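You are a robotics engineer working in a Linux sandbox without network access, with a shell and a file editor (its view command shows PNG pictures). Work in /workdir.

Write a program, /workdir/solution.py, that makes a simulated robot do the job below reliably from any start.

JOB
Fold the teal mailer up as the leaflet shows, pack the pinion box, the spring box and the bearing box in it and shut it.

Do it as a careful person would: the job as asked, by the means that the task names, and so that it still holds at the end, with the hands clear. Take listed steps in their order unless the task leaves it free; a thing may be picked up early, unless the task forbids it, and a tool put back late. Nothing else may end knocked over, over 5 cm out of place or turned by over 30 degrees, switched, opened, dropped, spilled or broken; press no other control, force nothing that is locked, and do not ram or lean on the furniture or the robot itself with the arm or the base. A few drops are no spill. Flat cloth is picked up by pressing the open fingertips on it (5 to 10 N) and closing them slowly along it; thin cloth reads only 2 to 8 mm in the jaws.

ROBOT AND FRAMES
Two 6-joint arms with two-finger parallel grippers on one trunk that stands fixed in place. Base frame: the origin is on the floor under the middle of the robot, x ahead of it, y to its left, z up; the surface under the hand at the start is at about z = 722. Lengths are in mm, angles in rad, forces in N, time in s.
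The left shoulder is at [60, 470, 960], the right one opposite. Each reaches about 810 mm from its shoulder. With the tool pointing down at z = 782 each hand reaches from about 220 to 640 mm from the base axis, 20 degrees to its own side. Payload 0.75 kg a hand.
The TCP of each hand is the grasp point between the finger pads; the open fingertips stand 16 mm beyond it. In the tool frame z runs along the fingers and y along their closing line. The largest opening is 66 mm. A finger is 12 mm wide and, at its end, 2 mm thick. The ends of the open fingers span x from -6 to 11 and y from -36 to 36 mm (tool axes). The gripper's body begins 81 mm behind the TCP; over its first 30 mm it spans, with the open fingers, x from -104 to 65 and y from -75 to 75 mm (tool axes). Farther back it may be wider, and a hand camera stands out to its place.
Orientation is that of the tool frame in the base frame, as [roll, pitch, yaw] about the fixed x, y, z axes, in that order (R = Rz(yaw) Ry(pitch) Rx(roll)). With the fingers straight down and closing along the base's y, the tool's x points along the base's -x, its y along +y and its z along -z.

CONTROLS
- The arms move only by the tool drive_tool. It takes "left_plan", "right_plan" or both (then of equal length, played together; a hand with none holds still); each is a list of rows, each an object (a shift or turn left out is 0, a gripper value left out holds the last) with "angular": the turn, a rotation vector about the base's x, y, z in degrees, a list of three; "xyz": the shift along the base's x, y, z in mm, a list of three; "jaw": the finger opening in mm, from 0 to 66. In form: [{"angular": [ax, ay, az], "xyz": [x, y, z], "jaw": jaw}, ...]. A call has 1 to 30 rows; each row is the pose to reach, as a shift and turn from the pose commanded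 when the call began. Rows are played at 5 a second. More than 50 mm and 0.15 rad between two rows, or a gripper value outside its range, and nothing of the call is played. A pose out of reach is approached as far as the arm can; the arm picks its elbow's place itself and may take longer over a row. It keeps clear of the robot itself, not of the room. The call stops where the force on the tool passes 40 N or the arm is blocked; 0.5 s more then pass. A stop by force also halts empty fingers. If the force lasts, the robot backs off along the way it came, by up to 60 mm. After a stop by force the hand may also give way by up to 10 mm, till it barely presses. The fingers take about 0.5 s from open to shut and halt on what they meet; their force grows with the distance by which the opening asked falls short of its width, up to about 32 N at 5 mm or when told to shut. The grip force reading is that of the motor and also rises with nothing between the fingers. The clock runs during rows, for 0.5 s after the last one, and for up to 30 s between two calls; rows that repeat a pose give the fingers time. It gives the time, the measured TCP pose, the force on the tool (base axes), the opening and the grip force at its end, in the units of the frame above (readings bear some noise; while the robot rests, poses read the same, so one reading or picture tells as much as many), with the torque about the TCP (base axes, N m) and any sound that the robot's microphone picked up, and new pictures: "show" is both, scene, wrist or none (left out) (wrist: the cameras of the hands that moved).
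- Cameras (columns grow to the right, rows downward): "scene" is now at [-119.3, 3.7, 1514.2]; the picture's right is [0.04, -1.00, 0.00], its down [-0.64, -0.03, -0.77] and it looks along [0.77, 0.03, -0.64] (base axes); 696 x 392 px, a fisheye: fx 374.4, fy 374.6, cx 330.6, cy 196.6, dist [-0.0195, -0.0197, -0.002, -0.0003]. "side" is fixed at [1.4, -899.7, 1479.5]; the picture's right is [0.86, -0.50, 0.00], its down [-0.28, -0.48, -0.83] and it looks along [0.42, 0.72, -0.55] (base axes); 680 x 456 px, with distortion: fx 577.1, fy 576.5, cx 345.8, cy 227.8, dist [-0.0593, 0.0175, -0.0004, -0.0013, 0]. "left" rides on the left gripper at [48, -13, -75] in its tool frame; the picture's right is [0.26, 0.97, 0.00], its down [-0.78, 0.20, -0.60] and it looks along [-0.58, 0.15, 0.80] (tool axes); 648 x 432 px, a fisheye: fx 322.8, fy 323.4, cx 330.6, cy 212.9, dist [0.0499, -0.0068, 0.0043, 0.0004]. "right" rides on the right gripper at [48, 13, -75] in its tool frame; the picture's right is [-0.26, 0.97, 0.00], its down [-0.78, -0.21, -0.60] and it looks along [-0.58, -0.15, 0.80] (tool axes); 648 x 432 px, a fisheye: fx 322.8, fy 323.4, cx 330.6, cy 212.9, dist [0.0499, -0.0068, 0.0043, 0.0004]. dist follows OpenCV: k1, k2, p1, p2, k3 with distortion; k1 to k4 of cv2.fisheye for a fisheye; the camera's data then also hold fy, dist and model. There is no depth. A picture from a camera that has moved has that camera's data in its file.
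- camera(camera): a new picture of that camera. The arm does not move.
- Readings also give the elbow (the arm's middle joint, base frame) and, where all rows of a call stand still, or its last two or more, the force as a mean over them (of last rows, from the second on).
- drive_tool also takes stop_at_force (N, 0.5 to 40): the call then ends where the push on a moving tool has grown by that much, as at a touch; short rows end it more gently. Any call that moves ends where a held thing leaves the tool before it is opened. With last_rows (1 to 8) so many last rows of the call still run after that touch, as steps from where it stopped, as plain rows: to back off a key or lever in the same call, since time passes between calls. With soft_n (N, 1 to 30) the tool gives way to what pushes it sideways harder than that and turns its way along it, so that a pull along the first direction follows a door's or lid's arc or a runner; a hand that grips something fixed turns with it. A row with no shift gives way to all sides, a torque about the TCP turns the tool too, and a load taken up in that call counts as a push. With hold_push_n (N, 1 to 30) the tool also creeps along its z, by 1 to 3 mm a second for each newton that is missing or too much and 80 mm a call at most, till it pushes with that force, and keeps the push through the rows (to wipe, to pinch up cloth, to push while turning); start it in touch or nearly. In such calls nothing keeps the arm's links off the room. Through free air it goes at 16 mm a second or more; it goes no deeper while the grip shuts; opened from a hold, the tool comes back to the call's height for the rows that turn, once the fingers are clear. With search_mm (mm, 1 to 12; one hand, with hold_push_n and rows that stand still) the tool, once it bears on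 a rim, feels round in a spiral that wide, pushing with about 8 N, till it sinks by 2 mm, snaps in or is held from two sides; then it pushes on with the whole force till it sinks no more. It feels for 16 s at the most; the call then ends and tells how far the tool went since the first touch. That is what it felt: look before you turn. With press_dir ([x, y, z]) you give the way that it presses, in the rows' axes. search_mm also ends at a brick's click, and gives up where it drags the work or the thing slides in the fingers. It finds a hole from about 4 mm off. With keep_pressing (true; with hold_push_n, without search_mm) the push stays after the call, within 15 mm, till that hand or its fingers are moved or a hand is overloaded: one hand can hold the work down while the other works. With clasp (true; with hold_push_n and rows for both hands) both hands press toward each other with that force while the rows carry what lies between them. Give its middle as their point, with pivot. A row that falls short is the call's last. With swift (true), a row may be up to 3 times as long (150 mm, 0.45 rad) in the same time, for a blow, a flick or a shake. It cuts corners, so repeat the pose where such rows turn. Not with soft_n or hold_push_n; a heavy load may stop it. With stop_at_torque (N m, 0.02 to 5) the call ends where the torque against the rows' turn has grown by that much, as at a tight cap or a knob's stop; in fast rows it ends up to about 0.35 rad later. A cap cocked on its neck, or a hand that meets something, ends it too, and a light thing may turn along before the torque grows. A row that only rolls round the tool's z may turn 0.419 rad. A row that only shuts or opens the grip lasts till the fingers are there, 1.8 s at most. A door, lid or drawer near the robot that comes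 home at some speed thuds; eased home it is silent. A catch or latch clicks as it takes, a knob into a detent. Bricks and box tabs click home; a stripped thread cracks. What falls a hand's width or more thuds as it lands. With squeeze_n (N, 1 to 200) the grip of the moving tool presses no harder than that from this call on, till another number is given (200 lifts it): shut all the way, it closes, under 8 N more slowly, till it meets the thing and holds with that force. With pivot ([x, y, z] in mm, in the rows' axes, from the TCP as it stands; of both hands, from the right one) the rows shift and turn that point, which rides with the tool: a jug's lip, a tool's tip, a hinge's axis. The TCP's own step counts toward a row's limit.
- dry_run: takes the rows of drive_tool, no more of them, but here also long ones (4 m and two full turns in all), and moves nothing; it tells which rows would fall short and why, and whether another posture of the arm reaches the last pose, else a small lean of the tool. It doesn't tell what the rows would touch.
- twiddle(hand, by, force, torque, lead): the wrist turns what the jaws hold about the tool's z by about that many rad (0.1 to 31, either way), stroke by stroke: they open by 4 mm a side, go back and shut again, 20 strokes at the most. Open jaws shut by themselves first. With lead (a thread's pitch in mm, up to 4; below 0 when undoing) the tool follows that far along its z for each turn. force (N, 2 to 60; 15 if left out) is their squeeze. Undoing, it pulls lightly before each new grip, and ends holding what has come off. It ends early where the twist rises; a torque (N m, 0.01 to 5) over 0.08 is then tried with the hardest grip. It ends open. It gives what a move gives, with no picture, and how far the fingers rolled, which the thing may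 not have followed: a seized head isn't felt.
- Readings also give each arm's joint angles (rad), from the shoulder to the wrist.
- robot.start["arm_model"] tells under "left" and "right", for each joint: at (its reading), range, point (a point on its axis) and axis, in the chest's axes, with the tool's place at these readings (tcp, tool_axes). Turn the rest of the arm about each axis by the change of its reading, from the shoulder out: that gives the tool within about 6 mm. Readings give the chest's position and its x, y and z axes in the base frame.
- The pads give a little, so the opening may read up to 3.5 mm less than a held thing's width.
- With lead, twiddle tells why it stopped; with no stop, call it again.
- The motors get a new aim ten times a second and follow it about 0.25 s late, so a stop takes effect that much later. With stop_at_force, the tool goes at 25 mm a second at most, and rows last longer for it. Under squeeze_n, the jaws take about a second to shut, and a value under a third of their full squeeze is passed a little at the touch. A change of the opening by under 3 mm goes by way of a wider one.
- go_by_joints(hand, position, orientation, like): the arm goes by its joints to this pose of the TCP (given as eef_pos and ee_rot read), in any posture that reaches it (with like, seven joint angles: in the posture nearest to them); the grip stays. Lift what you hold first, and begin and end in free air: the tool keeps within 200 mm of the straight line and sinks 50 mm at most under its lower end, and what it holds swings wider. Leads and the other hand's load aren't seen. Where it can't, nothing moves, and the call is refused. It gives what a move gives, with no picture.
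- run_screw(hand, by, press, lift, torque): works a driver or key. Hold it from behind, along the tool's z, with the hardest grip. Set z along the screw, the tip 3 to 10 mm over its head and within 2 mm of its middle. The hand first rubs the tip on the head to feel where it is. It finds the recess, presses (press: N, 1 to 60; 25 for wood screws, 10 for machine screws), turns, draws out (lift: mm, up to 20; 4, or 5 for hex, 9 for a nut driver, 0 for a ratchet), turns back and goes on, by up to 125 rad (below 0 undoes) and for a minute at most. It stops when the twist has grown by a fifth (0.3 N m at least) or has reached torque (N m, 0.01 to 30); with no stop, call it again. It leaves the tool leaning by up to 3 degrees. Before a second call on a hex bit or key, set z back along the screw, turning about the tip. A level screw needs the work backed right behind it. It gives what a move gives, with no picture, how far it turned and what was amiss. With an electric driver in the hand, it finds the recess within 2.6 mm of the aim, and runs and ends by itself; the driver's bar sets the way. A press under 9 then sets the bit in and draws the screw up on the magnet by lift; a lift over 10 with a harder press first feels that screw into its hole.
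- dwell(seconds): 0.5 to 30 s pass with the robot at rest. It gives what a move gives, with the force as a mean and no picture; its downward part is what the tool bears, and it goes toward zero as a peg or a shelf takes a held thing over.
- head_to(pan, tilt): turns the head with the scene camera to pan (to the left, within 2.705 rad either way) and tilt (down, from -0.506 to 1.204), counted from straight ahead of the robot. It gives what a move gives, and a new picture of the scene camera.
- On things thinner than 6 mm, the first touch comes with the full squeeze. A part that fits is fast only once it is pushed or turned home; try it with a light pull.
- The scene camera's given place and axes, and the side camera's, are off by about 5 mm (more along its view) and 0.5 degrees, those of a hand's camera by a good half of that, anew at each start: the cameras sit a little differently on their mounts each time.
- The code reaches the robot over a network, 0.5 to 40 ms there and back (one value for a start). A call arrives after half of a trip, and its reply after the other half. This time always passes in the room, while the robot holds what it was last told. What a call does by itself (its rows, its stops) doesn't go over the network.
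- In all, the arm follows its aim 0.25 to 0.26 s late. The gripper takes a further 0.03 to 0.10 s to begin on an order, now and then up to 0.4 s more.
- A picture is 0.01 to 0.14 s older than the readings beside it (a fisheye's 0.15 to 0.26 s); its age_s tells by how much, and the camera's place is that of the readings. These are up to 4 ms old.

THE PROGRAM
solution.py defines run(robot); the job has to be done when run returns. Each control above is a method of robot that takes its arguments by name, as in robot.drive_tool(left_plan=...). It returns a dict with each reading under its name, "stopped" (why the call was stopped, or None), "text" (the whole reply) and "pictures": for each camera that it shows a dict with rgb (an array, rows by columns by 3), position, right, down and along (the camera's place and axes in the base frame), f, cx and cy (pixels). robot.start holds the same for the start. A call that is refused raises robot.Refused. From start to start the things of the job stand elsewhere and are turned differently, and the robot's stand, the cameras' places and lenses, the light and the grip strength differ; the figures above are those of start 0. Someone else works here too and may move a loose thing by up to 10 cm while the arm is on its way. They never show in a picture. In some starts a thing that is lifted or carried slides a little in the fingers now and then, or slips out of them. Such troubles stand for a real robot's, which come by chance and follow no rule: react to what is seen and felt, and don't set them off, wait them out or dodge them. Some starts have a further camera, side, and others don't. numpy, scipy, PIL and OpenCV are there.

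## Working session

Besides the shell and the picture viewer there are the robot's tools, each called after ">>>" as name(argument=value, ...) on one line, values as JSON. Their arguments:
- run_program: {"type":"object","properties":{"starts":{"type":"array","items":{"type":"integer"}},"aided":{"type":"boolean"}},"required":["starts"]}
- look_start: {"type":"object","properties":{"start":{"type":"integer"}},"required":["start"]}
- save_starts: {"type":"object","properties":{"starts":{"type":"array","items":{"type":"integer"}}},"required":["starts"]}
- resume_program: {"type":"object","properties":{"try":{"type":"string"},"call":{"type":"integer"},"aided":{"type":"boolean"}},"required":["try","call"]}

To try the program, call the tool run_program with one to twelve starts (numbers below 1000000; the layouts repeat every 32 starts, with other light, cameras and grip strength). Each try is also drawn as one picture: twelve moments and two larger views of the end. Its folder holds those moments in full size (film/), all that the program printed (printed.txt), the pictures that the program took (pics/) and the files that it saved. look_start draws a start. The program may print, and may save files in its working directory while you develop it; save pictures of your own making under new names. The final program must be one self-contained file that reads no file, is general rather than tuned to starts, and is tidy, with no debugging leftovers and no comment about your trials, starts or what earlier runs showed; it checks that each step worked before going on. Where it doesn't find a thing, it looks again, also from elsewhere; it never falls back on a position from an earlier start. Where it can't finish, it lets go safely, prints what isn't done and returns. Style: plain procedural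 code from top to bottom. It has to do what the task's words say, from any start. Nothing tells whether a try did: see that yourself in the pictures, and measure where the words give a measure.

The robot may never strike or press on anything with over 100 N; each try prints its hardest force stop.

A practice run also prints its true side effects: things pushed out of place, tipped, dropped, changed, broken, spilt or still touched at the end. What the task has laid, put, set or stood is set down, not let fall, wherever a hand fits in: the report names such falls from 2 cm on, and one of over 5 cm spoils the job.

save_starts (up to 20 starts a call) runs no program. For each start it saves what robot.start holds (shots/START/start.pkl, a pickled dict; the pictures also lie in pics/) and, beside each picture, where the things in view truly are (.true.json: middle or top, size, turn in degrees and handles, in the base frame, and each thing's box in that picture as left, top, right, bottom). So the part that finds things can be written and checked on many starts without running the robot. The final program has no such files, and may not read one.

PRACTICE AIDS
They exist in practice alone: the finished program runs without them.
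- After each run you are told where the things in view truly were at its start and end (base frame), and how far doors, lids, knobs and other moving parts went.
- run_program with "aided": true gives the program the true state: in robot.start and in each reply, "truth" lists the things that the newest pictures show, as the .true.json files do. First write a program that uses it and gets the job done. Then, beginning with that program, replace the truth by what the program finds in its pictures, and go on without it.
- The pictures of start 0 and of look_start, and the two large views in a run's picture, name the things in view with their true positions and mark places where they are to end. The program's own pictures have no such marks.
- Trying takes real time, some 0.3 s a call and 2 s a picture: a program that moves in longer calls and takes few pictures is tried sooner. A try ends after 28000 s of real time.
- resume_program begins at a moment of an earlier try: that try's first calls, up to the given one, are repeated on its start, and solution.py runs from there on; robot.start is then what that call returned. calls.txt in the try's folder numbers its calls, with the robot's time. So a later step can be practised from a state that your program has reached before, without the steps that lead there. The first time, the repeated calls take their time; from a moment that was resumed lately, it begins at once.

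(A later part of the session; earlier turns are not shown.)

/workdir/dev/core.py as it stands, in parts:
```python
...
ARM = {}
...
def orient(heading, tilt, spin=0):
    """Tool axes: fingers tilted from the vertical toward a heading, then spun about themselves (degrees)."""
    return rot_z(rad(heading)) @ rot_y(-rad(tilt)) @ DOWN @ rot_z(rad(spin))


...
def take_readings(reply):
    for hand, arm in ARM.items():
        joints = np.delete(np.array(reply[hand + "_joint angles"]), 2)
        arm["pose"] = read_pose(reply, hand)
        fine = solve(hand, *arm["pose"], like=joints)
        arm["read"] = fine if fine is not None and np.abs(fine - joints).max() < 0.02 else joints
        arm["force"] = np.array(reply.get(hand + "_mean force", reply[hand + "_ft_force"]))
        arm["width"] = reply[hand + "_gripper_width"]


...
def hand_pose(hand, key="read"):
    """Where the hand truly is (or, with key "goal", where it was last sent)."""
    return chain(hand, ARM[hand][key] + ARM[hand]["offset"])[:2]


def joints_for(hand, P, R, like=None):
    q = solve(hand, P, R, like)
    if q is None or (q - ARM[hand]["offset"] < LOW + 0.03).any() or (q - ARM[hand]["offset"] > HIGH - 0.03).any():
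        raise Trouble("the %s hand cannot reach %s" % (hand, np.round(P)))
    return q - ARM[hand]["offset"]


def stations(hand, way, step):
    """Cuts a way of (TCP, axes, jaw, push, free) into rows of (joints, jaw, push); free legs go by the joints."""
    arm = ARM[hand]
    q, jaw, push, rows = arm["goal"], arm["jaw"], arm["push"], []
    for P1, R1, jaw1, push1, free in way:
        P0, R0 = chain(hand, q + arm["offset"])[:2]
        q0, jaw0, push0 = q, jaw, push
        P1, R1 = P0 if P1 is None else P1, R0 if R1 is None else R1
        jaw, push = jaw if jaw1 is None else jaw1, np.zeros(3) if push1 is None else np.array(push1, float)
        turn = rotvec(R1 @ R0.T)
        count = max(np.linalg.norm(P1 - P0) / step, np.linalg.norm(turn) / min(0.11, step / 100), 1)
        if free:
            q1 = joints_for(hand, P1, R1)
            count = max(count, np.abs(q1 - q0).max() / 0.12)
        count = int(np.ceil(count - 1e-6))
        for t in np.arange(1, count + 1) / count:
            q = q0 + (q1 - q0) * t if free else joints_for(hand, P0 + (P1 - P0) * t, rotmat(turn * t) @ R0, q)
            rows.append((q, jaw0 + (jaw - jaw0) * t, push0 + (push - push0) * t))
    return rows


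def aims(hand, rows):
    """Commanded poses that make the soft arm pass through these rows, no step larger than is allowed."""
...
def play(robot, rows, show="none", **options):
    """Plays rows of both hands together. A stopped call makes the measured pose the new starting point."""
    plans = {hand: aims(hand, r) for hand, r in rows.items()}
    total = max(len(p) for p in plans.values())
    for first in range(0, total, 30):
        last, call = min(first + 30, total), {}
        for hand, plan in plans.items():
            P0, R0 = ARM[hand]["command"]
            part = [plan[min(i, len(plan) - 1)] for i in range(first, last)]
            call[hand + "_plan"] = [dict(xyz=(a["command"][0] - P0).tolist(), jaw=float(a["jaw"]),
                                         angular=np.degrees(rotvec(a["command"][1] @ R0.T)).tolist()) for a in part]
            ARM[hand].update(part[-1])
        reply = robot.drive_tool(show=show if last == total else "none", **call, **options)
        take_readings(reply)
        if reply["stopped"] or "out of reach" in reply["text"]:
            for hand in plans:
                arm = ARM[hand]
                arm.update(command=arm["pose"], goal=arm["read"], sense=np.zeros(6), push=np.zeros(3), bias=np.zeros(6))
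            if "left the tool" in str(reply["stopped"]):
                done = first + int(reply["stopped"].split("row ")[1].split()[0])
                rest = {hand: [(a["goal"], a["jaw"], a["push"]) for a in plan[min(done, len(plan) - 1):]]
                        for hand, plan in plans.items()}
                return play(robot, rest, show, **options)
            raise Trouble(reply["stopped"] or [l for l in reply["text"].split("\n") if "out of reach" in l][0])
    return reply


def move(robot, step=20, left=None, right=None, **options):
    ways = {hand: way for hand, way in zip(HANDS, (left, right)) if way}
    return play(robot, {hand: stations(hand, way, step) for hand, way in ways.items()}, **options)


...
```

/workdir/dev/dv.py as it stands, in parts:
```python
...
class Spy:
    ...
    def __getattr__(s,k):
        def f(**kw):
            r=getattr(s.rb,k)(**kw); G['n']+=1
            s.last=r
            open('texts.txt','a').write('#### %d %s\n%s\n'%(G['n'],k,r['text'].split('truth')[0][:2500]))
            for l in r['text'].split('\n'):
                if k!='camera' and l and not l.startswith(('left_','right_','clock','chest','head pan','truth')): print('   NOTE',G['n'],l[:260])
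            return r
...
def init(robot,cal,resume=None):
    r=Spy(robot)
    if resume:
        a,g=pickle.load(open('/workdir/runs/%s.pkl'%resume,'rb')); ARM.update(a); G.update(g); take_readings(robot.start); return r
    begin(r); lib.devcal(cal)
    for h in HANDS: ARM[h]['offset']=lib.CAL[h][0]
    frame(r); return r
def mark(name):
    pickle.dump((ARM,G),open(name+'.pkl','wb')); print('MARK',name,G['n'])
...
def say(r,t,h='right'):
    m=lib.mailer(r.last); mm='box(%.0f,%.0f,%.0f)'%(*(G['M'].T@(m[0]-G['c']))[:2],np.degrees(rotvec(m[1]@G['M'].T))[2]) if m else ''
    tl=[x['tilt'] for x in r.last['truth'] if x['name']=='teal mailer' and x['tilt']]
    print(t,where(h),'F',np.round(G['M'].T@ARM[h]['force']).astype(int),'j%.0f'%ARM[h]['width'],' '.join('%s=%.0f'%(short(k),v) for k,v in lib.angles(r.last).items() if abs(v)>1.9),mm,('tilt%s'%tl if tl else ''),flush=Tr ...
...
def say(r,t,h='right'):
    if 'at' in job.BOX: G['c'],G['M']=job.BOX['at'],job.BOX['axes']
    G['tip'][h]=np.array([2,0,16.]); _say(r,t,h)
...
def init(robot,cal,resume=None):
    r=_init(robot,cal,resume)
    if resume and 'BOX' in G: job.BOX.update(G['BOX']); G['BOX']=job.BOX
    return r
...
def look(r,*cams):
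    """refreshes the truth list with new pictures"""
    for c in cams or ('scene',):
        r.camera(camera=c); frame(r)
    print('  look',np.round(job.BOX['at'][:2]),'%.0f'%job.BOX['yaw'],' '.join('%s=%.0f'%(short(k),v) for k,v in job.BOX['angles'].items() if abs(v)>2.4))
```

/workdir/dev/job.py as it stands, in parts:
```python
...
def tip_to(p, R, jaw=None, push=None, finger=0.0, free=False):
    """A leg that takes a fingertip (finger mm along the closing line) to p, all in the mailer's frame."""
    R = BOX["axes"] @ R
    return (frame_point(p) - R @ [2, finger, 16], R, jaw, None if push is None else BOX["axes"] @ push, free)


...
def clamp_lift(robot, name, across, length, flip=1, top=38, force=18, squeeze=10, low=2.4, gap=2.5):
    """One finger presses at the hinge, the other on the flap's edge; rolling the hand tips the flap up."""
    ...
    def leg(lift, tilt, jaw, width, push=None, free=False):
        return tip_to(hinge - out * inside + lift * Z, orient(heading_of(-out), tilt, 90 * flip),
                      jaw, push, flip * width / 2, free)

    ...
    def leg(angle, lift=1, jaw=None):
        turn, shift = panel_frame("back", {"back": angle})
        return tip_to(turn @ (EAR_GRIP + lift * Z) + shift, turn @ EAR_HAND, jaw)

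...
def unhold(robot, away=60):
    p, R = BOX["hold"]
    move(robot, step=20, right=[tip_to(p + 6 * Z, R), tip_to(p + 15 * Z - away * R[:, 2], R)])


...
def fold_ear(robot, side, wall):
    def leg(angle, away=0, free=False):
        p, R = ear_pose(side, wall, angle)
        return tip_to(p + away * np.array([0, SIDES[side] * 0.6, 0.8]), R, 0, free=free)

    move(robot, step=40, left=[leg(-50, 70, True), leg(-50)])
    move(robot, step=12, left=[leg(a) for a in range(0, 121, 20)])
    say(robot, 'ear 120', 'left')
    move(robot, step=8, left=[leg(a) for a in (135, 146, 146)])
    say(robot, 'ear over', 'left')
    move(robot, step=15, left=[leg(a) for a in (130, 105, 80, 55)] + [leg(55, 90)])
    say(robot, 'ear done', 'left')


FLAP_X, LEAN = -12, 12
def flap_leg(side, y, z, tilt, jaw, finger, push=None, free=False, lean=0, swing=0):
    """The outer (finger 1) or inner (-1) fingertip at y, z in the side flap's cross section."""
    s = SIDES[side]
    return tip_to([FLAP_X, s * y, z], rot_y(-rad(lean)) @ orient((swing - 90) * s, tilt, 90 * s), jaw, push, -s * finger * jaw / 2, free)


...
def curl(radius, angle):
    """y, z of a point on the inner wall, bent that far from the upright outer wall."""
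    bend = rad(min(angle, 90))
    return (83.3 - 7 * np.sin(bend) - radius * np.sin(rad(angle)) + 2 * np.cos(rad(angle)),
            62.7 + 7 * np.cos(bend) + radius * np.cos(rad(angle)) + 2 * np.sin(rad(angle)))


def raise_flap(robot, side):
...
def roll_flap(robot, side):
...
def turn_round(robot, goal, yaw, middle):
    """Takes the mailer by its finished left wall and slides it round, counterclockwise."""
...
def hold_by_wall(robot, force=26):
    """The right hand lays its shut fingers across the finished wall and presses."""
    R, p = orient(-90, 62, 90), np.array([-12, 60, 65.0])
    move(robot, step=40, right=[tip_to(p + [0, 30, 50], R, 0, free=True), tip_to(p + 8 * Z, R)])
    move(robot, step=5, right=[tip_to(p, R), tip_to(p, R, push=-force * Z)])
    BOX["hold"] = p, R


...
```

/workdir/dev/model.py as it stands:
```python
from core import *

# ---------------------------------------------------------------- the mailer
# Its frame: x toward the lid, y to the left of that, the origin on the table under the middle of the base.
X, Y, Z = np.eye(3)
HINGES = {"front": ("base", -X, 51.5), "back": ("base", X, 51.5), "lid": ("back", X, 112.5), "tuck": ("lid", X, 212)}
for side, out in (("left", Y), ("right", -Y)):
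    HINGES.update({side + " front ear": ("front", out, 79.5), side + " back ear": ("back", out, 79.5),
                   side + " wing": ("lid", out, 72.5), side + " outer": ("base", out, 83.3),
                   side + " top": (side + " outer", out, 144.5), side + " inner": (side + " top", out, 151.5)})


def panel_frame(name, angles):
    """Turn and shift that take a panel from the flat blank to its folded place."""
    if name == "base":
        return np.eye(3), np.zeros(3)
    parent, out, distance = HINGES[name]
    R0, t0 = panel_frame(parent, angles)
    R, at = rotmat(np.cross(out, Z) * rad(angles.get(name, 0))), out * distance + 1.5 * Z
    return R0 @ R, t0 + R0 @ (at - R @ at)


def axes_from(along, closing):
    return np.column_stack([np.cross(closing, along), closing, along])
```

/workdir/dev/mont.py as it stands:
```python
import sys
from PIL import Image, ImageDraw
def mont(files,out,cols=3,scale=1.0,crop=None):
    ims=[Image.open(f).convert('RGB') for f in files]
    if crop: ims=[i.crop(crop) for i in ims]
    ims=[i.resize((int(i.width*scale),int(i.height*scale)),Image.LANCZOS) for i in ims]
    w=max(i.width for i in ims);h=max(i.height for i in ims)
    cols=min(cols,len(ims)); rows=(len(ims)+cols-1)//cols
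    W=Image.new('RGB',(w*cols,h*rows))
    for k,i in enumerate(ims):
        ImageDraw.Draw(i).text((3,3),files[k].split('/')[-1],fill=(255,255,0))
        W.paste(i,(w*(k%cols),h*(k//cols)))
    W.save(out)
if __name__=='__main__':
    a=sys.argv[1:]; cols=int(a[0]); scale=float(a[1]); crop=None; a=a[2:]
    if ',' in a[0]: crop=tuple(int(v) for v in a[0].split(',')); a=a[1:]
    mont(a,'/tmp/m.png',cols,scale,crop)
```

```bash
cd /workdir; cat runs/045_start7/printed.txt | cut -c1-300; head -40 runs/045_start7/texts.txt | cut -c1-300; cat runs/041_start7/printed.txt | cut -c1-250 | tail -42
```

```text
left miss [ 0.3  0.8 -1.1] [-0.2  2.1  2.  -6.  -3.1  6.3] cmd-read [ 2.3 -4.3  6.7]
right miss [-1.2 -1.4 -0.2] [  0.6  -3.7   1.8 -42.1   2.2  43.2] cmd-read [-11.4 -12.  -29.7]
   NOTE 130 right joints allow a turn about the tool's z of: [3.142, -2.793]
   NOTE 130 stops so far: 1, the hardest at 40 N
left miss [-0.5  1.3 -1.8] [-0.7  2.8  3.2 -2.5 -1.6  5.5] cmd-read [ 1.5 -3.8  6. ]
right miss [-15.6 -19.3 -43. ] [  3.5  35.3  55.5 -34.6  -5.3   8.1] cmd-read [-10.  -15.3 -20. ]
   NOTE 131 right joints allow a turn about the tool's z of: [1.92, -4.014]
   NOTE 131 stops so far: 1, the hardest at 40 N
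left miss [-0.8  1.6 -2.3] [-1.7  3.2  4.4 -0.1 -2.3  2.9] cmd-read [ 1.2 -3.4  5.5]
right miss [-17.6 -18.3 -44.6] [-14.4  22.9 103.8  37.6 -23.2 -59.8] cmd-read [-15.5 -19.  -35.2]
   NOTE 132 left joints allow a turn about the tool's z of: [0.873, -5.061]
   NOTE 132 stops so far: 1, the hardest at 40 N
   NOTE 133 left joints allow a turn about the tool's z of: [2.967, -3.142]
   NOTE 133 stops so far: 1, the hardest at 40 N
   NOTE 134 left joints allow a turn about the tool's z of: [3.84, -2.094]
   NOTE 134 stops so far: 1, the hardest at 40 N
turned [-10.2  81.   36.3] F [ 16 -15   4] j8 LWT=94 LIW=87 LOW=90 LFE=89 LBE=89 FW=87 BW=86 RFE=-36 box(-0,1,0) tilt[2]
   NOTE 135 left joints allow a turn about the tool's z of: [3.84, -2.094]
   NOTE 135 stops so far: 1, the hardest at 40 N
left miss [-0.4  1.9 -1.4] [  -0.9  -80.8  160.6   -4.4 -109.7  -22.9] cmd-read [ 3.2 -0.7 16. ]
right miss [-16.8 -16.1 -43.6] [-14.7  27.1  98.1  49.4 -24.6 -68.8] cmd-read [-14.7 -16.8 -34.2]
   NOTE 136 stops so far: 1, the hardest at 40 N
left miss [-0.8  2.  -2.1] [  -0.4  -79.8  161.3   -4.8 -109.4  -22.7] cmd-read [ 2.8 -0.6 15.2]
right miss [-16.8 -16.  -43.6] [-14.5  27.3  97.8  49.2 -24.6 -68.4] cmd-read [-14.7 -16.7 -34.2]
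#### 130 drive_tool
clock: 247.6
left_eef_pos: [354.4, 211.9, 838.8]
left_ee_rot: [3.107, -0.213, 0.03]
left_ft_force: [1.5, -1.4, -4.8]
left_ft_torque: [0.05, 0.13, 0.07]
left_gripper_width: 0.0
left_grasp_force: 21.1
left_joint angles: [0.787, 0.258, 0.0, 2.047, -0.211, 0.675, -2.173]
left_elbow: [155.1, 375.1, 1234.9]
right_eef_pos: [377.8, 60.1, 836.7]
right_ee_rot: [2.267, 0.077, 3.035]
right_ft_force: [6.3, 9.3, -5.6]
right_ft_torque: [-0.03, 0.01, -0.12]
right_gripper_width: 0.0
right_grasp_force: 23.2
right_joint angles: [0.915, 0.712, 0.0, 1.518, 1.325, 0.379, -0.164]
right_elbow: [206.9, -279.1, 1147.9]
right joints allow a turn about the tool's z of: [3.142, -2.793]
chest position: [0.2, 0.0, 960.2]
chest axes: [[1.0, 0.0, 0.0], [0.0, 1.0, 0.0], [0.0, 0.0, 1.0]]
head pan, tilt: [0.199, 0.949]
stops so far: 1, the hardest at 40 N
#### 131 drive_tool
clock: 250.1
left_eef_pos: [354.7, 211.5, 839.3]
left_ee_rot: [3.107, -0.215, 0.03]
left_ft_force: [1.7, -1.0, -3.9]
left_ft_torque: [0.04, 0.08, 0.05]
left_gripper_width: 0.0
left_grasp_force: 21.2
left_joint angles: [0.787, 0.257, 0.0, 2.047, -0.213, 0.675, -2.173]
left_elbow: [153.9, 375.0, 1234.9]
right_eef_pos: [348.6, -177.9, 996.0]
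right_ee_rot: [2.52, 0.07, 2.651]
right_ft_force: [4.9, 5.8, -0.4]
right_ft_torque: [0.07, -0.09, 0.06]
right_gripper_width: 0.0
right_grasp_force: 23.1
right_joint angles: [0.716, -0.141, 0.0, 2.079, 0.272, 0.614, 1.007]
left_eef_pos: [358.7, 214.6, 759.9]
left_ee_rot: [3.108, -0.215, 0.024]
left_ft_force: [8.0, -6.6, -5.6]
left_mean force: [8.22, -7.91, -6.24]
left_ft_torque: [-0.17, -0.33, 0.0]
left_gripper_width: 8.0
left_grasp_force: 29.0
left_joint angles: [0.773, 0.463, 0.0, 2.075, -0.305, 0.447, -2.082]
left_elbow: [194.0, 339.1, 1201.9]
right_eef_pos: [371.6, 77.6, 735.2]
right_ee_rot: [2.346, 0.054, 3.023]
right_ft_force: [-1.4, -3.3, 23.2]
right_mean force: [-1.79, -4.07, 22.99]
right_ft_torque: [0.2, 0.13, -0.05]
right_gripper_width: 0.0
right_grasp_force: 22.5
right_joint angles: [0.956, 0.965, 0.0, 1.367, 1.377, 0.318, -0.194]
right_elbow: [222.0, -241.1, 1082.1]
left joints allow a turn about the tool's z of: [0.873, -5.061]
chest position: [0.1, -0.1, 960.2]
chest axes: [[1.0, 0.0, 0.0002], [0.0, 1.0, 0.0001], [-0.0002, -0.0001, 1.0]]
head pan, tilt: [0.199, 0.949]
['stopped', 'text', 'clock', 'left_eef_pos', 'left_ee_rot', 'left_ft_force', 'left_mean force', 'left_ft_torque', 'left_gripper_width', 'left_grasp_force', 'left_joint angles', 'left_elbow', 'right_eef_pos', 'right_ee_rot', 'right_ft_force', 'right_m
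drag [-9.6 80.8 22.1] F [-3  1 17] j8 LIW=109 LOW=90 LFE=90 LWT=71 LBE=90 RBE=-31 BW=86 RFE=-36 FW=87 box(-1,1,1) 
[]
drag [-9.3 80.7 22. ] F [-12   8  30] j8 LIW=109 LOW=90 LFE=90 LWT=71 LBE=90 RBE=-31 BW=86 RFE=-36 FW=87 box(-1,1,1) 
[]
   SOUND heard: click
   TROUBLE stopped in row 2 (left hand): the force on the tool passed its limit at 40 N (the readings are from after the stop); the commanded pose is now the measured one
drag [-8.8 80.5 20.9] F [ 0 -1  0] j8 LIW=100 LOW=90 LFE=90 LWT=80 LBE=90 RBE=-31 BW=86 RFE=-36 FW=87 box(-1,1,1) 
['heard: click']
  look [369. 137.] -2 LBE=89 RFE=-36 front=87 LO=90 LT=80 back=86 RBE=-31 LI=99 RW=-21 LFE=89
press 5 [-12.7  78.1  65.5] F [ 1  0 14] j0 LWT=89 LFE=90 LIW=90 LOW=90 LBE=90 RBE=-31 BW=86 RFE=-36 FW=87 box(0,0,0) 
[]
press 12 [-12.6  78.1  64.9] F [-1  1 22] j0 LWT=94 LFE=90 LIW=85 LOW=90 LBE=90 RBE=-31 BW=86 RFE=-36 FW=87 box(0,0,0) 
[]
press 20 [-12.8  78.2  64.8] F [-5  5 26] j0 LWT=94 LFE=90 LIW=85 LOW=90 LBE=90 RBE=-31 BW=86 RFE=-36 FW=87 box(0,0,0) 
[]
press 28 [-12.7  78.   64.6] F [ 0 -1 35] j0 LWT=94 LFE=90 LIW=85 LOW=90 LBE=90 RBE=-31 BW=86 RFE=-36 FW=87 box(0,0,0) 
[]
  look [369. 137.] -2 LBE=89 RFE=-36 front=87 LO=90 LT=94 back=86 RBE=-31 LI=85 RW=-21 LFE=89
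MARK e 129
```

```bash
cd /workdir
python3 - <<'E'
s=open('dev/core.py').read()
s=s.replace("""            for hand in plans:
                arm = ARM[hand]
                arm.update(command=arm["pose"], goal=arm["read"], sense=np.zeros(6), push=np.zeros(3), bias=np.zeros(6))
""","""            for hand, arm in ARM.items():
                if hand in plans:
                    arm.update(command=arm["pose"], goal=arm["read"], sense=np.zeros(6), push=np.zeros(3), bias=np.zeros(6))
                elif reply["stopped"]:
                    arm.update(command=arm["pose"], slack=True)
""")
s=s.replace("""    plans = {hand: aims(hand, r) for hand, r in rows.items()}
""","""    for hand, arm in ARM.items():
        if arm.pop("slack", False) and hand not in rows:
            rows = {**rows, hand: [(arm["goal"], arm["jaw"], arm["push"])]}
    plans = {hand: aims(hand, r) for hand, r in rows.items()}
""")
s=s.replace("""            q1 = joints_for(hand, P1, R1)
""","""            q1, arm["bias"] = joints_for(hand, P1, R1), np.zeros(6)
""")
open('dev/core.py','w').write(s)
s=open('dev/job.py').read()
s=s.replace("""    move(robot, step=40, left=[leg(-50, 70, True), leg(-50)])
""","""    move(robot, step=40, left=[leg(-50, 70, True), leg(-50)])
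    trim(robot, ["left"], 2)
""")
open('dev/job.py','w').write(s)
s=open('dev/dv.py').read()
s=s.replace("'head pan','truth')","'head pan','truth','left joints','right joints','stops so')")
s+='''
_trim=core.trim
def trim(r,hands,*a,**k):
    m0=[hand_pose(h,'goal')[0]-hand_pose(h)[0] for h in hands]; _trim(r,hands,*a,**k)
    for h,m in zip(hands,m0):
        if np.linalg.norm(m)>5: print('   trim',h,m,'->',hand_pose(h,'goal')[0]-hand_pose(h)[0],np.round(ARM[h]['bias']*1000))
job.trim=trim
'''
open('dev/dv.py','w').write(s)
E
cat > solution.py <<'E'
import sys; sys.path.insert(0,'/workdir/dev')
from dv import *
from job import *
from dv import say, trim
def run(robot):
    r=init(robot,7,'040_start7/a'); h='left'
    roll_flap(r,'left'); look(r,'side'); mark('a')
    unhold(r)
    move(r,step=40,right=[(np.array([330.,-200,950]),orient(60,30,90),0,None,True)]); trim(r,['right'])
    turn_round(r,(392,110),177,(368,147)); 
    move(r,step=40,left=[tip_to([-15,-150,150],orient(90,0,-90),66,free=True)]); look(r,'side'); mark('b')
    hold_by_wall(r); say(r,'held'); look(r,'side')
    clamp_lift(r,'right inner',[-15,0,0],59.5,-1,top=33); look(r,'side'); mark('c')
    fold_ear(r,'right','back'); look(r,'side')
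    move(r,step=40,left=[tip_to([-20,-220,200],orient(90,30,0),0,free=True)])
    fold_ear(r,'right','front'); look(r,'side'); mark('d')
    raise_flap(r,'right'); look(r,'side'); mark('e')
    roll_flap(r,'right'); look(r,'side','left'); mark('f')
E
```

```text
(no output)
```

>>> resume_program(try="040_start7", call=103, aided=true)

```text
start 7: the program ran to its end; ended at 346 s after 66 calls; force stops 0; side effects: mailer left roll is still touched; picture: runs/046_start7/film.png
truly, at the start (base frame, mm): teal mailer middle [361.0, 133.0, 723.0], turned -87.0 degrees; pinion box middle [329.0, -163.0, 734.0], turned -90.0 degrees; teal mailer inside top [365.0, 134.0, 725.0], turned -87.0 degrees; spring box middle [409.0, -164.0, 734.0], turned -90.0 degrees; bearing box middle [487.0, -165.0, 734.0], turned -90.0 degrees; order tray middle [409.0, -164.0, 728.0], turned -90.0 degrees; teal mailer right inner wall middle [372.0, -47.0, 723.0], turned to -0.0 degrees (shut 90.0, open 0.0); green club t-shirt middle [417.0, -344.0, 748.0], its own corners (two of the hem, then the upper outer ends) [[523.0, -395.0, 724.0], [429.0, -300.0, 724.0], [426.0, -331.0, 728.0], [461.0, -433.0, 723.0]], the middle of its top edge [351.0, -328.0, 726.0], 22% lying open; teal mailer right wall top middle [370.0, -14.0, 723.0], turned to -0.0 degrees (shut 90.0, open 0.0); teal mailer right outer wall middle [368.0, 20.0, 723.0], turned to -0.0 degrees (shut 90.0, open 0.0); teal mailer front wall middle [280.0, 129.0, 723.0], turned to 0.0 degrees (shut 90.0, open 0.0); teal mailer right back ear middle [448.0, 36.0, 723.0], turned to 0.0 degrees (shut 90.0, open 0.0); teal mailer right front ear middle [287.0, 27.0, 723.0], turned to -0.0 degrees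 (shut 90.0, open 0.0); teal mailer left front ear middle [275.0, 231.0, 723.0], turned to -0.0 degrees (shut 90.0, open 0.0); teal mailer back wall middle [443.0, 138.0, 723.0], turned to -0.0 degrees (shut 90.0, open 0.0); teal mailer left outer wall middle [355.0, 247.0, 723.0], turned to -0.0 degrees (shut 90.0, open 0.0)
truly, at the end (base frame, mm): teal mailer middle [398.0, 109.0, 723.0], turned 87.0 degrees; pinion box middle [329.0, -163.0, 734.0], turned -90.0 degrees; teal mailer inside top [394.0, 110.0, 725.0], turned 87.0 degrees; spring box middle [409.0, -164.0, 734.0], turned -90.0 degrees; bearing box middle [487.0, -165.0, 734.0], turned -90.0 degrees; teal mailer left wall top middle [393.0, 30.0, 784.0], turned to 94.3 degrees (shut 90.0, open 0.0); teal mailer left inner wall middle [393.0, 33.0, 754.0], turned to 85.0 degrees (shut 90.0, open 0.0); teal mailer left outer wall middle [393.0, 26.0, 754.0], turned to 90.3 degrees (shut 90.0, open 0.0); teal mailer left front ear middle [421.0, 28.0, 752.0], turned to 89.8 degrees (shut 90.0, open 0.0); teal mailer left back ear middle [362.0, 31.0, 754.0], turned to 89.8 degrees (shut 90.0, open 0.0); teal mailer right front ear middle [431.0, 193.0, 752.0], turned to 74.7 degrees (shut 90.0, open 0.0); teal mailer right back ear middle [370.0, 198.0, 754.0], turned to 71.0 degrees (shut 90.0, open 0.0); teal mailer left lid wing middle [332.0, 19.0, 834.0], turned to 0.9 degrees (shut 90.0, open 0.0); teal mailer right lid wing middle [335.0, 206.0, 834.0], turned to -19.7 degrees (shut 90.0, open 0.0); teal mailer front wall middle [448.0, 106.0, 754.0], turned to 91.2 degrees (shut 90.0, open 0.0); teal mailer right outer wall middle [404.0, 223.0, 726.0], turned to 5.0 degrees (shut 90.0, open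 0.0)
truly, parts that move: teal mailer right inner wall turns from 90 (shut) to 0 (open) degrees: -0 at the start, -0.9 to 31.5 on the way, 12.2 at the end; teal mailer right wall top turns from 90 (shut) to 0 (open) degrees: -0 at the start, -0.2 to 8.7 on the way, 8.7 at the end; teal mailer right outer wall turns from 90 (shut) to 0 (open) degrees: -0 at the start, -0.2 to 9.9 on the way, 5 at the end; teal mailer front wall turns from 90 (shut) to 0 (open) degrees: 0 at the start, 0 to 92.7 on the way, 91.2 at the end; teal mailer right back ear turns from 90 (shut) to 0 (open) degrees: 0 at the start, -31.4 to 139.9 on the way, 71 at the end; teal mailer right front ear turns from 90 (shut) to 0 (open) degrees: -0 at the start, -36.1 to 147.1 on the way, 74.7 at the end; teal mailer left front ear turns from 90 (shut) to 0 (open) degrees: -0 at the start, -0 to 90 on the way, 89.8 at the end; teal mailer back wall turns from 90 (shut) to 0 (open) degrees: -0 at the start, -0 to 92.7 on the way, 84.9 at the end
FW=87 box(0,0,-0) 
  look [398. 109.] 177 LBE=90 RFE=-36 front=87 LO=90 RI=12 LT=94 back=86 RBE=-31 LI=85 RW=-21 LFE=90
MARK c 137
ear 120 [ 18.9 -69.7  18.6] F [ 8 -3  3] j0 LWT=94 RBE=113 LIW=85 LOW=90 LFE=90 LBE=90 RFE=-36 BW=86 box(0,0,-0) 
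ear over [ 26.7 -57.8  17.8] F [-10   1  -8] j0 LWT=94 RBE=140 LIW=85 LOW=90 LFE=90 LBE=90 BW=86 RFE=-36 box(0,0,-0) 
ear done [  26.3 -157.5   91.8] F [-7  1 -6] j0 LWT=94 LIW=85 LOW=90 LFE=90 LBE=90 RLW=-20 FW=87 RIW=12 BW=86 box(0,0,-0) 
  look [398. 109.] 177 LBE=90 RFE=-36 front=87 LO=90 RI=12 LT=94 back=86 RBE=-31 LI=85 RW=-20 LFE=90
ear 120 [-24.8 -70.9  20.7] F [-1 -2  3] j0 LWT=94 RFE=121 LIW=85 LOW=90 LFE=90 RBE=71 LBE=90 FW=87 box(0,0,-0) 
ear over [-28.2 -58.   18.4] F [10 -6  6] j0 LWT=94 RFE=147 LIW=85 LOW=90 LFE=90 LBE=90 RBE=71 FW=87 box(0,0,-0) 
ear done [ -27.5 -157.8   91.7] F [-8  1 -7] j0 LWT=94 LIW=85 LOW=90 LFE=90 LBE=90 FW=87 RIW=12 BW=87 box(0,0,-0) 
  look [398. 109.] 177 LBE=90 RFE=-36 front=87 LO=90 RI=12 LT=94 back=87 RBE=-31 LI=85 RW=-20 LFE=90
MARK d 149
scooped [ -13.  -166.8   60.8] F [ 3 -1 -7] j66 LWT=94 LIW=85 LOW=90 RIW=20 LFE=90 LBE=90 RWT=5 ROW=10 FW=87 RFE=75 box(0,0,-0) 
raised [-17.5 -63.4 132.3] F [10 -4  2] j66 LWT=94 LIW=85 LOW=90 LFE=90 LBE=90 FW=86 RLW=-20 BW=85 RFE=75 box(0,0,-0) 
curled [-16.2 -11.7  79. ] F [-4  0  3] j66 LWT=94 LIW=85 LOW=90 LFE=90 LBE=90 FW=86 RFE=75 BW=85 RBE=71 box(0,0,-0) 
left flap [ -18.  -162.4  181.1] F [ 1  1 -6] j66 LWT=94 LIW=85 LOW=90 LFE=90 LBE=90 FW=86 BW=85 RLW=-20 box(0,0,-0) 
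  look [398. 109.] 177 LBE=90 RFE=-36 front=86 LO=90 RI=12 LT=94 back=85 RBE=-31 LI=85 RW=-20 LFE=90
MARK e 155
upright [ -10.4 -110.7  105.7] F [ 5 -3 -2] j50 LWT=94 LIW=85 LOW=90 LFE=90 LBE=90 RLW=-20 FW=86 RFE=75 RBE=71 BW=85 box(0,0,-0) 
die [-13.1 -69.4  57.1] F [1 1 3] j60 LWT=94 LIW=85 LOW=90 LFE=90 RFE=75 LBE=90 RBE=71 ROW=5 FW=86 RLW=-20 box(0,0,-0) 
down [-13.  -73.3  29.6] F [ 6 -6  2] j28 LWT=94 RFE=84 LIW=85 LOW=90 LFE=90 RBE=71 LBE=90 ROW=5 FW=86 RWT=9 box(0,0,-0) 
pinched [-12.5 -80.9  28.7] F [-10   7   0] j2 LWT=94 RFE=90 LIW=85 LOW=90 LFE=90 RBE=71 ROW=5 LBE=90 RWT=9 FW=86 box(0,0,-0) 
dragged [-11.4 -79.5  21.3] F [ 3  0 14] j3 RFE=92 LWT=94 LIW=85 LOW=90 LFE=90 ROW=5 RBE=71 LBE=90 RWT=9 FW=91 box(0,0,-0) 
seated [ -7.8 -80.7  55.5] F [-2  0  3] j0 LWT=94 LIW=85 LOW=90 RFE=75 LFE=90 LBE=90 RBE=71 ROW=5 FW=91 RLW=-20 box(0,0,-0) 
  look [398. 109.] 177 LBE=90 RO=5 RFE=75 front=91 LO=90 RI=12 LT=94 back=85 RBE=71 LI=85 RW=-20 LFE=90
MARK f 169
```

```bash
cd /workdir; head -22 runs/046_start7/printed.txt | cut -c1-220; python3 dev/mont.py 3 1.3 160 100 460 340 $(ls runs/046_start7/pics/*side.png | tail -6)
```

```text
upright [-12.1 112.7 104.3] F [-5  6  1] j50 LIW=24 LWT=26 RBE=-31 BW=87 RFE=-36 FW=87 LOW=68 LFE=87 box(-0,1,0) 
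die [-11.5  68.8  59.7] F [ 3 -1  6] j60 LWT=56 LIW=46 LFE=89 LOW=85 LBE=89 RBE=-31 BW=86 RFE=-36 FW=87 box(-0,1,0) 
down [-10.1  72.5  30.1] F [-4  3  4] j31 LIW=52 LFE=90 LOW=90 LWT=98 LBE=90 RBE=-31 BW=86 FW=87 RFE=-36 box(-0,1,0) 
pinched [-10.2  81.4  32.3] F [ 3 -4 -2] j8 LIW=110 LOW=90 LFE=90 LWT=70 LBE=90 RBE=-31 BW=86 RFE=-36 FW=87 box(-0,1,0) 
   NOTE 110 heard: click
dragged [-9.4 81.4 17.8] F [-3  3 12] j9 LOW=90 LIW=98 LFE=90 LWT=82 LBE=90 RBE=-31 BW=86 RFE=-36 FW=87 box(-0,1,0) 
seated [-12.4  76.7  62.7] F [-1  0 14] j0 LWT=94 LFE=90 LIW=85 LOW=90 LBE=90 RBE=-31 BW=86 RFE=-36 FW=87 box(-0,1,0) 
  look [370. 136.] -3 LBE=89 RFE=-36 front=87 LO=90 LT=94 back=86 RBE=-31 LI=85 RW=-21 LFE=89
MARK a 116
turned [-10.8  78.9  37.1] F [ 14 -14   3] j8 LWT=94 LIW=87 LOW=90 LFE=89 LBE=89 FW=87 BW=86 RFE=-36 box(-5,-0,0) tilt[3]
  look [398. 109.] 177 LBE=89 RFE=-36 front=87 LO=90 LT=94 back=86 RBE=-31 LI=85 RW=-21 LFE=89
MARK b 126
held [-11.6  60.8  62.3] F [ 2  3 28] j0 LWT=94 LIW=85 LOW=90 LFE=90 LBE=90 FW=87 BW=86 RLW=-21 RFE=-36 box(0,0,-0) 
  look [398. 109.] 177 LBE=90 RFE=-36 front=87 LO=90 LT=94 back=86 RBE=-31 LI=85 RW=-21 LFE=90
rolled [ -16.1 -173.3   19.8] F [ 3 -4 20] j62 LWT=94 RIW=32 LIW=85 RWT=6 LOW=90 LFE=90 LBE=90 RFE=-36 FW=87 box(0,0,-0) 
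  look [398. 109.] 177 LBE=90 RFE=-36 front=87 LO=90 RI=12 LT=94 back=86 RBE=-31 LI=85 RW=-21 LFE=90
MARK c 137
ear 120 [ 18.9 -69.7  18.6] F [ 8 -3  3] j0 LWT=94 RBE=113 LIW=85 LOW=90 LFE=90 LBE=90 RFE=-36 BW=86 box(0,0,-0) 
ear over [ 26.7 -57.8  17.8] F [-10   1  -8] j0 LWT=94 RBE=140 LIW=85 LOW=90 LFE=90 LBE=90 BW=86 RFE=-36 box(0,0,-0) 
ear done [  26.3 -157.5   91.8] F [-7  1 -6] j0 LWT=94 LIW=85 LOW=90 LFE=90 LBE=90 RLW=-20 FW=87 RIW=12 BW=86 box(0,0,-0) 
  look [398. 109.] 177 LBE=90 RFE=-36 front=87 LO=90 RI=12 LT=94 back=86 RBE=-31 LI=85 RW=-20 LFE=90
ear 120 [-24.8 -70.9  20.7] F [-1 -2  3] j0 LWT=94 RFE=121 LIW=85 LOW=90 LFE=90 RBE=71 LBE=90 FW=87 box(0,0,-0) Traceback (most recent call last):
  File "/workdir/dev/mont.py", line 17, in <module>
    mont(a,'/tmp/m.png',cols,scale,crop)
    ~~~~^^^^^^^^^^^^^^^^^^^^^^^^^^^^^^^^
  File "/workdir/dev/mont.py", line 4, in mont
    ims=[Image.open(f).convert('RGB') for f in files]
         ~~~~~~~~~~^^^
    fp = builtins.open(filename, "rb")
FileNotFoundError: [Errno 2] No such file or directory: '160'
```

```bash
cd /workdir; cat dev/mont.py
```

```text
import sys
from PIL import Image, ImageDraw
def mont(files,out,cols=3,scale=1.0,crop=None):
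    ims=[Image.open(f).convert('RGB') for f in files]
    if crop: ims=[i.crop(crop) for i in ims]
    ims=[i.resize((int(i.width*scale),int(i.height*scale)),Image.LANCZOS) for i in ims]
    w=max(i.width for i in ims);h=max(i.height for i in ims)
    cols=min(cols,len(ims)); rows=(len(ims)+cols-1)//cols
    W=Image.new('RGB',(w*cols,h*rows))
    for k,i in enumerate(ims):
        ImageDraw.Draw(i).text((3,3),files[k].split('/')[-1],fill=(255,255,0))
        W.paste(i,(w*(k%cols),h*(k//cols)))
    W.save(out)
if __name__=='__main__':
    a=sys.argv[1:]; cols=int(a[0]); scale=float(a[1]); crop=None; a=a[2:]
    if ',' in a[0]: crop=tuple(int(v) for v in a[0].split(',')); a=a[1:]
    mont(a,'/tmp/m.png',cols,scale,crop)
```

```bash
cd /workdir; python3 - <<'E'
s=open('dev/job.py').read()
s=s.replace("""    move(robot, step=8, left=[leg(a) for a in (135, 146, 146)])
    say(robot, 'ear over', 'left')
""","""    move(robot, step=8, left=[leg(a) for a in (135, 146, 154, 154)])
    say(robot, 'ear over', 'left')
    take_readings(robot.dwell(seconds=12))
    say(robot, 'ear dwelt', 'left')
""")
s=s.replace("""    say(robot, 'ear done', 'left')""","""    say(robot, 'ear done', 'left')""")
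open('dev/job.py','w').write(s)
E
cat > solution.py <<'E'
import sys; sys.path.insert(0,'/workdir/dev')
from dv import *
from job import *
from dv import say, trim
def run(robot):
    r=init(robot,7,'046_start7/c'); h='left'
    fold_ear(r,'right','back'); look(r,'left')
    move(r,step=40,left=[tip_to([-20,-220,200],orient(90,30,0),0,free=True)])
    fold_ear(r,'right','front'); look(r,'left'); mark('d')
    raise_flap(r,'right'); look(r,'left'); mark('e')
    roll_flap(r,'right'); look(r,'side','left'); mark('f')
E
```

```text
(no output)
```

>>> resume_program(try="046_start7", call=137, aided=true)

```text
start 7: the program ran to its end; ended at 373 s after 34 calls; force stops 0; side effects: mailer right inner is still touched; mailer left roll is still touched; picture: runs/047_start7/film.png
truly, at the start (base frame, mm): teal mailer middle [361.0, 133.0, 723.0], turned -87.0 degrees; pinion box middle [329.0, -163.0, 734.0], turned -90.0 degrees; teal mailer inside top [365.0, 134.0, 725.0], turned -87.0 degrees; spring box middle [409.0, -164.0, 734.0], turned -90.0 degrees; bearing box middle [487.0, -165.0, 734.0], turned -90.0 degrees; order tray middle [409.0, -164.0, 728.0], turned -90.0 degrees; teal mailer right inner wall middle [372.0, -47.0, 723.0], turned to -0.0 degrees (shut 90.0, open 0.0); green club t-shirt middle [417.0, -344.0, 748.0], its own corners (two of the hem, then the upper outer ends) [[523.0, -395.0, 724.0], [429.0, -300.0, 724.0], [426.0, -331.0, 728.0], [461.0, -433.0, 723.0]], the middle of its top edge [351.0, -328.0, 726.0], 22% lying open; teal mailer right wall top middle [370.0, -14.0, 723.0], turned to -0.0 degrees (shut 90.0, open 0.0); teal mailer right outer wall middle [368.0, 20.0, 723.0], turned to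 -0.0 degrees (shut 90.0, open 0.0); teal mailer front wall middle [280.0, 129.0, 723.0], turned to 0.0 degrees (shut 90.0, open 0.0); teal mailer right back ear middle [448.0, 36.0, 723.0], turned to 0.0 degrees (shut 90.0, open 0.0); teal mailer right front ear middle [287.0, 27.0, 723.0], turned to -0.0 degrees (shut 90.0, open 0.0); teal mailer left front ear middle [275.0, 231.0, 723.0], turned to -0.0 degrees (shut 90.0, open 0.0); teal mailer back wall middle [443.0, 138.0, 723.0], turned to -0.0 degrees (shut 90.0, open 0.0); teal mailer left outer wall middle [355.0, 247.0, 723.0], turned to -0.0 degrees (shut 90.0, open 0.0)
truly, at the end (base frame, mm): teal mailer middle [395.0, 109.0, 723.0], turned 87.0 degrees; pinion box middle [329.0, -163.0, 734.0], turned -90.0 degrees; teal mailer inside top [391.0, 110.0, 725.0], turned 87.0 degrees; spring box middle [409.0, -164.0, 734.0], turned -90.0 degrees; bearing box middle [487.0, -165.0, 734.0], turned -90.0 degrees; teal mailer left wall top middle [391.0, 30.0, 784.0], turned to 94.2 degrees (shut 90.0, open 0.0); teal mailer right inner wall middle [400.0, 203.0, 793.0], turned to 45.6 degrees (shut 90.0, open 0.0); teal mailer left inner wall middle [391.0, 33.0, 754.0], turned to 85.1 degrees (shut 90.0, open 0.0); teal mailer left outer wall middle [390.0, 26.0, 754.0], turned to 90.4 degrees (shut 90.0, open 0.0); teal mailer left front ear middle [421.0, 28.0, 754.0], turned to 89.9 degrees (shut 90.0, open 0.0); teal mailer left back ear middle [362.0, 31.0, 752.0], turned to 89.9 degrees (shut 90.0, open 0.0); teal mailer right wall top middle [402.0, 230.0, 775.0], turned to 52.4 degrees (shut 90.0, open 0.0); teal mailer right front ear middle [430.0, 187.0, 754.0], turned to 90.7 degrees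 (shut 90.0, open 0.0); teal mailer right lid wing middle [346.0, 206.0, 835.0], turned to -15.3 degrees (shut 90.0, open 0.0); teal mailer left lid wing middle [342.0, 18.0, 834.0], turned to 0.9 degrees (shut 90.0, open 0.0); teal mailer right outer wall middle [401.0, 212.0, 748.0], turned to 51.4 degrees (shut 90.0, open 0.0)
truly, parts that move: teal mailer right inner wall turns from 90 (shut) to 0 (open) degrees: -0 at the start, -0 to 80.2 on the way, 45.6 at the end; teal mailer right wall top turns from 90 (shut) to 0 (open) degrees: -0 at the start, -0.4 to 99 on the way, 52.4 at the end; teal mailer right outer wall turns from 90 (shut) to 0 (open) degrees: -0 at the start, -0.3 to 90.4 on the way, 51.4 at the end; teal mailer front wall turns from 90 (shut) to 0 (open) degrees: 0 at the start, 0 to 89.3 on the way, 86.9 at the end; teal mailer right back ear turns from 90 (shut) to 0 (open) degrees: 0 at the start, -31.4 to 148.2 on the way, 88.4 at the end; teal mailer right front ear turns from 90 (shut) to 0 (open) degrees: -0 at the start, -36 to 158.3 on the way, 90.7 at the end; teal mailer left front ear turns from 90 (shut) to 0 (open) degrees: -0 at the start, -0 to 90 on the way, 89.9 at the end; teal mailer back wall turns from 90 (shut) to 0 (open) degrees: -0 at the start, -0 to 91.3 on the way, 91.2 at the end
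3.8  19.5] F [-10   1  -6] j0 LWT=94 RBE=147 LIW=85 LOW=90 LFE=90 LBE=90 BW=91 FW=87 box(3,0,-0) 
ear dwelt [ 30.2 -53.1  20.7] F [-8  1 -6] j0 LWT=94 RBE=148 LIW=85 LOW=90 LFE=90 LBE=90 BW=91 FW=87 box(3,0,-0) 
ear done [  26.7 -157.5   91.3] F [-7  1 -6] j0 LWT=94 LIW=85 LOW=90 LFE=90 LBE=90 RLW=-16 FW=87 RIW=12 BW=91 box(3,0,-0) 
  look [395. 109.] 177 LBE=90 RFE=-36 front=87 LO=90 RI=12 LT=94 back=91 RBE=-31 LI=85 RW=-16 LFE=90
ear 120 [-24.  -71.7  19.8] F [ 3 -3  5] j0 LWT=94 RFE=120 LIW=85 LOW=90 LFE=90 RBE=88 LBE=90 FW=87 box(0,-1,-0) 
ear over [-31.3 -55.   17.9] F [12 -8  8] j0 RFE=156 LWT=94 LIW=85 LOW=90 LFE=90 RBE=88 LBE=90 FW=87 box(0,0,-0) 
ear dwelt [-33.4 -54.8  17.9] F [ 9 -7  7] j0 RFE=158 LWT=94 LIW=85 LOW=90 LFE=90 LBE=90 RBE=88 FW=87 box(0,0,-0) 
ear done [ -27.4 -158.5   91.7] F [-7  1 -6] j0 LWT=94 LIW=85 LOW=90 LFE=90 LBE=90 FW=87 RIW=12 BW=91 box(0,0,-0) 
  look [395. 109.] 177 LBE=90 RFE=-36 front=87 LO=90 RI=12 LT=94 back=91 RBE=-31 LI=85 RW=-16 LFE=90
MARK d 151
scooped [ -13.1 -167.    61.1] F [ 2 -1 -6] j64 LWT=94 LIW=85 LOW=90 LFE=90 RIW=20 LBE=90 RWT=5 FW=87 ROW=11 BW=91 box(0,0,-0) 
raised [-19.2 -64.6 132.5] F [ 9 -4  2] j64 LWT=94 LIW=85 LOW=90 LFE=90 RIW=23 LBE=90 RWT=7 RLW=-15 FW=87 BW=91 box(0,0,-0) 
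curled [-18.1 -12.   82. ] F [-3  0  4] j64 LWT=94 LIW=85 LOW=90 LFE=90 RIW=36 LBE=90 RWT=68 FW=87 RFE=94 box(0,0,-0) 
left flap [ -17.8 -163.3  181.2] F [ 1  1 -6] j64 LWT=94 LIW=85 LOW=90 LFE=90 LBE=90 FW=87 BW=91 RIW=16 RLW=-15 box(0,0,-0) 
  look [395. 109.] 177 LBE=90 RFE=-36 front=87 LO=90 RI=16 LT=94 back=91 RBE=-31 LI=85 RW=-15 LFE=90
MARK e 157
upright [ -10.8 -111.7  106.1] F [ 5 -4 -2] j50 LWT=94 RIW=16 LIW=85 LOW=90 LFE=90 LBE=90 RWT=35 RLW=-15 FW=87 ROW=67 box(0,0,-0) 
die [-13.4 -69.3  59.3] F [-1  2  4] j60 LWT=94 RIW=32 RWT=73 LIW=85 LOW=90 LFE=90 RFE=94 ROW=79 LBE=90 RBE=89 box(0,0,-0) 
down [-13.7 -72.3  32.8] F [ 7 -5  5] j26 LWT=94 RFE=94 RIW=52 RWT=99 ROW=90 LIW=85 LOW=90 LFE=90 RBE=90 LBE=90 box(0,0,-0) 
pinched [-13.7 -77.5  32.7] F [-9  7 -2] j16 LWT=94 RFE=90 RIW=80 RWT=86 ROW=89 LIW=85 LOW=90 LFE=90 RBE=89 LBE=90 box(0,0,-0) 
dragged [-14.8 -76.6  25.7] F [ 7 -3 19] j18 RFE=90 LWT=94 RIW=80 ROW=89 RWT=86 LIW=85 LOW=90 LFE=90 RBE=89 LBE=90 box(0,0,-0) 
seated [-11.8 -77.1  65.1] F [-2  0 15] j0 LWT=94 RIW=54 LIW=85 LOW=90 LFE=90 RFE=90 RWT=64 LBE=90 ROW=52 RBE=88 box(0,0,-0) 
  look [395. 109.] 177 LBE=90 RO=51 RFE=91 RT=52 front=87 LO=90 RI=46 LT=94 back=91 RBE=-31 LI=85 RW=-15 LFE=90
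MARK f 171
```

```bash
cd /workdir; cat > solution.py <<'E'
import sys; sys.path.insert(0,'/workdir/dev')
from dv import *
from job import *
from dv import say, trim
def run(robot):
    r=robot=init(robot,7,'047_start7/e'); h='left'; side='right'
    leg = lambda y, z, jaw=50, finger=-1, tilt=8, free=False: flap_leg(side, y, z, tilt, jaw, finger, None, free, LEAN, np.interp(y, [100, 185], [0, 25]))
    move(robot, step=40, left=[leg(185, 150, free=True), leg(170, 85)])
    move(robot, step=15, left=[leg(135, 88), leg(110, 100), leg(*curl(41, 0))])
    move(robot, step=10, left=[leg(*curl(41, a), 58) for a in (25, 50, 70)] + [leg(99, 68, 60, 1), leg(99, 55, 60, 1)])
    move(robot, step=6, left=[leg(87, 48, 48, 1, 5), leg(86, 38, 40, 1, 2), leg(86, 30, 28, 1, 0)]); say(r,'down',h); mark('a')
    for j in (23,18,13):
        move(robot, step=3, left=[leg(85.5, 30, j, 1, 0)]*2); say(r,'j',h); print(r.last['left_grasp_force'])
    for k in range(3):
        move(robot, step=3, left=[leg(80, 30, 0, 0, 0)] * 3, squeeze_n=200); say(r,'pinch',h); print(r.last['left_grasp_force'])
    look(r,'left')
    for z in (36,42):
        move(robot, step=3, left=[leg(80, z, 0, 0, 0)] * 3); say(r,'up',h)
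    look(r,'left','scene')
E
```

```text
(no output)
```

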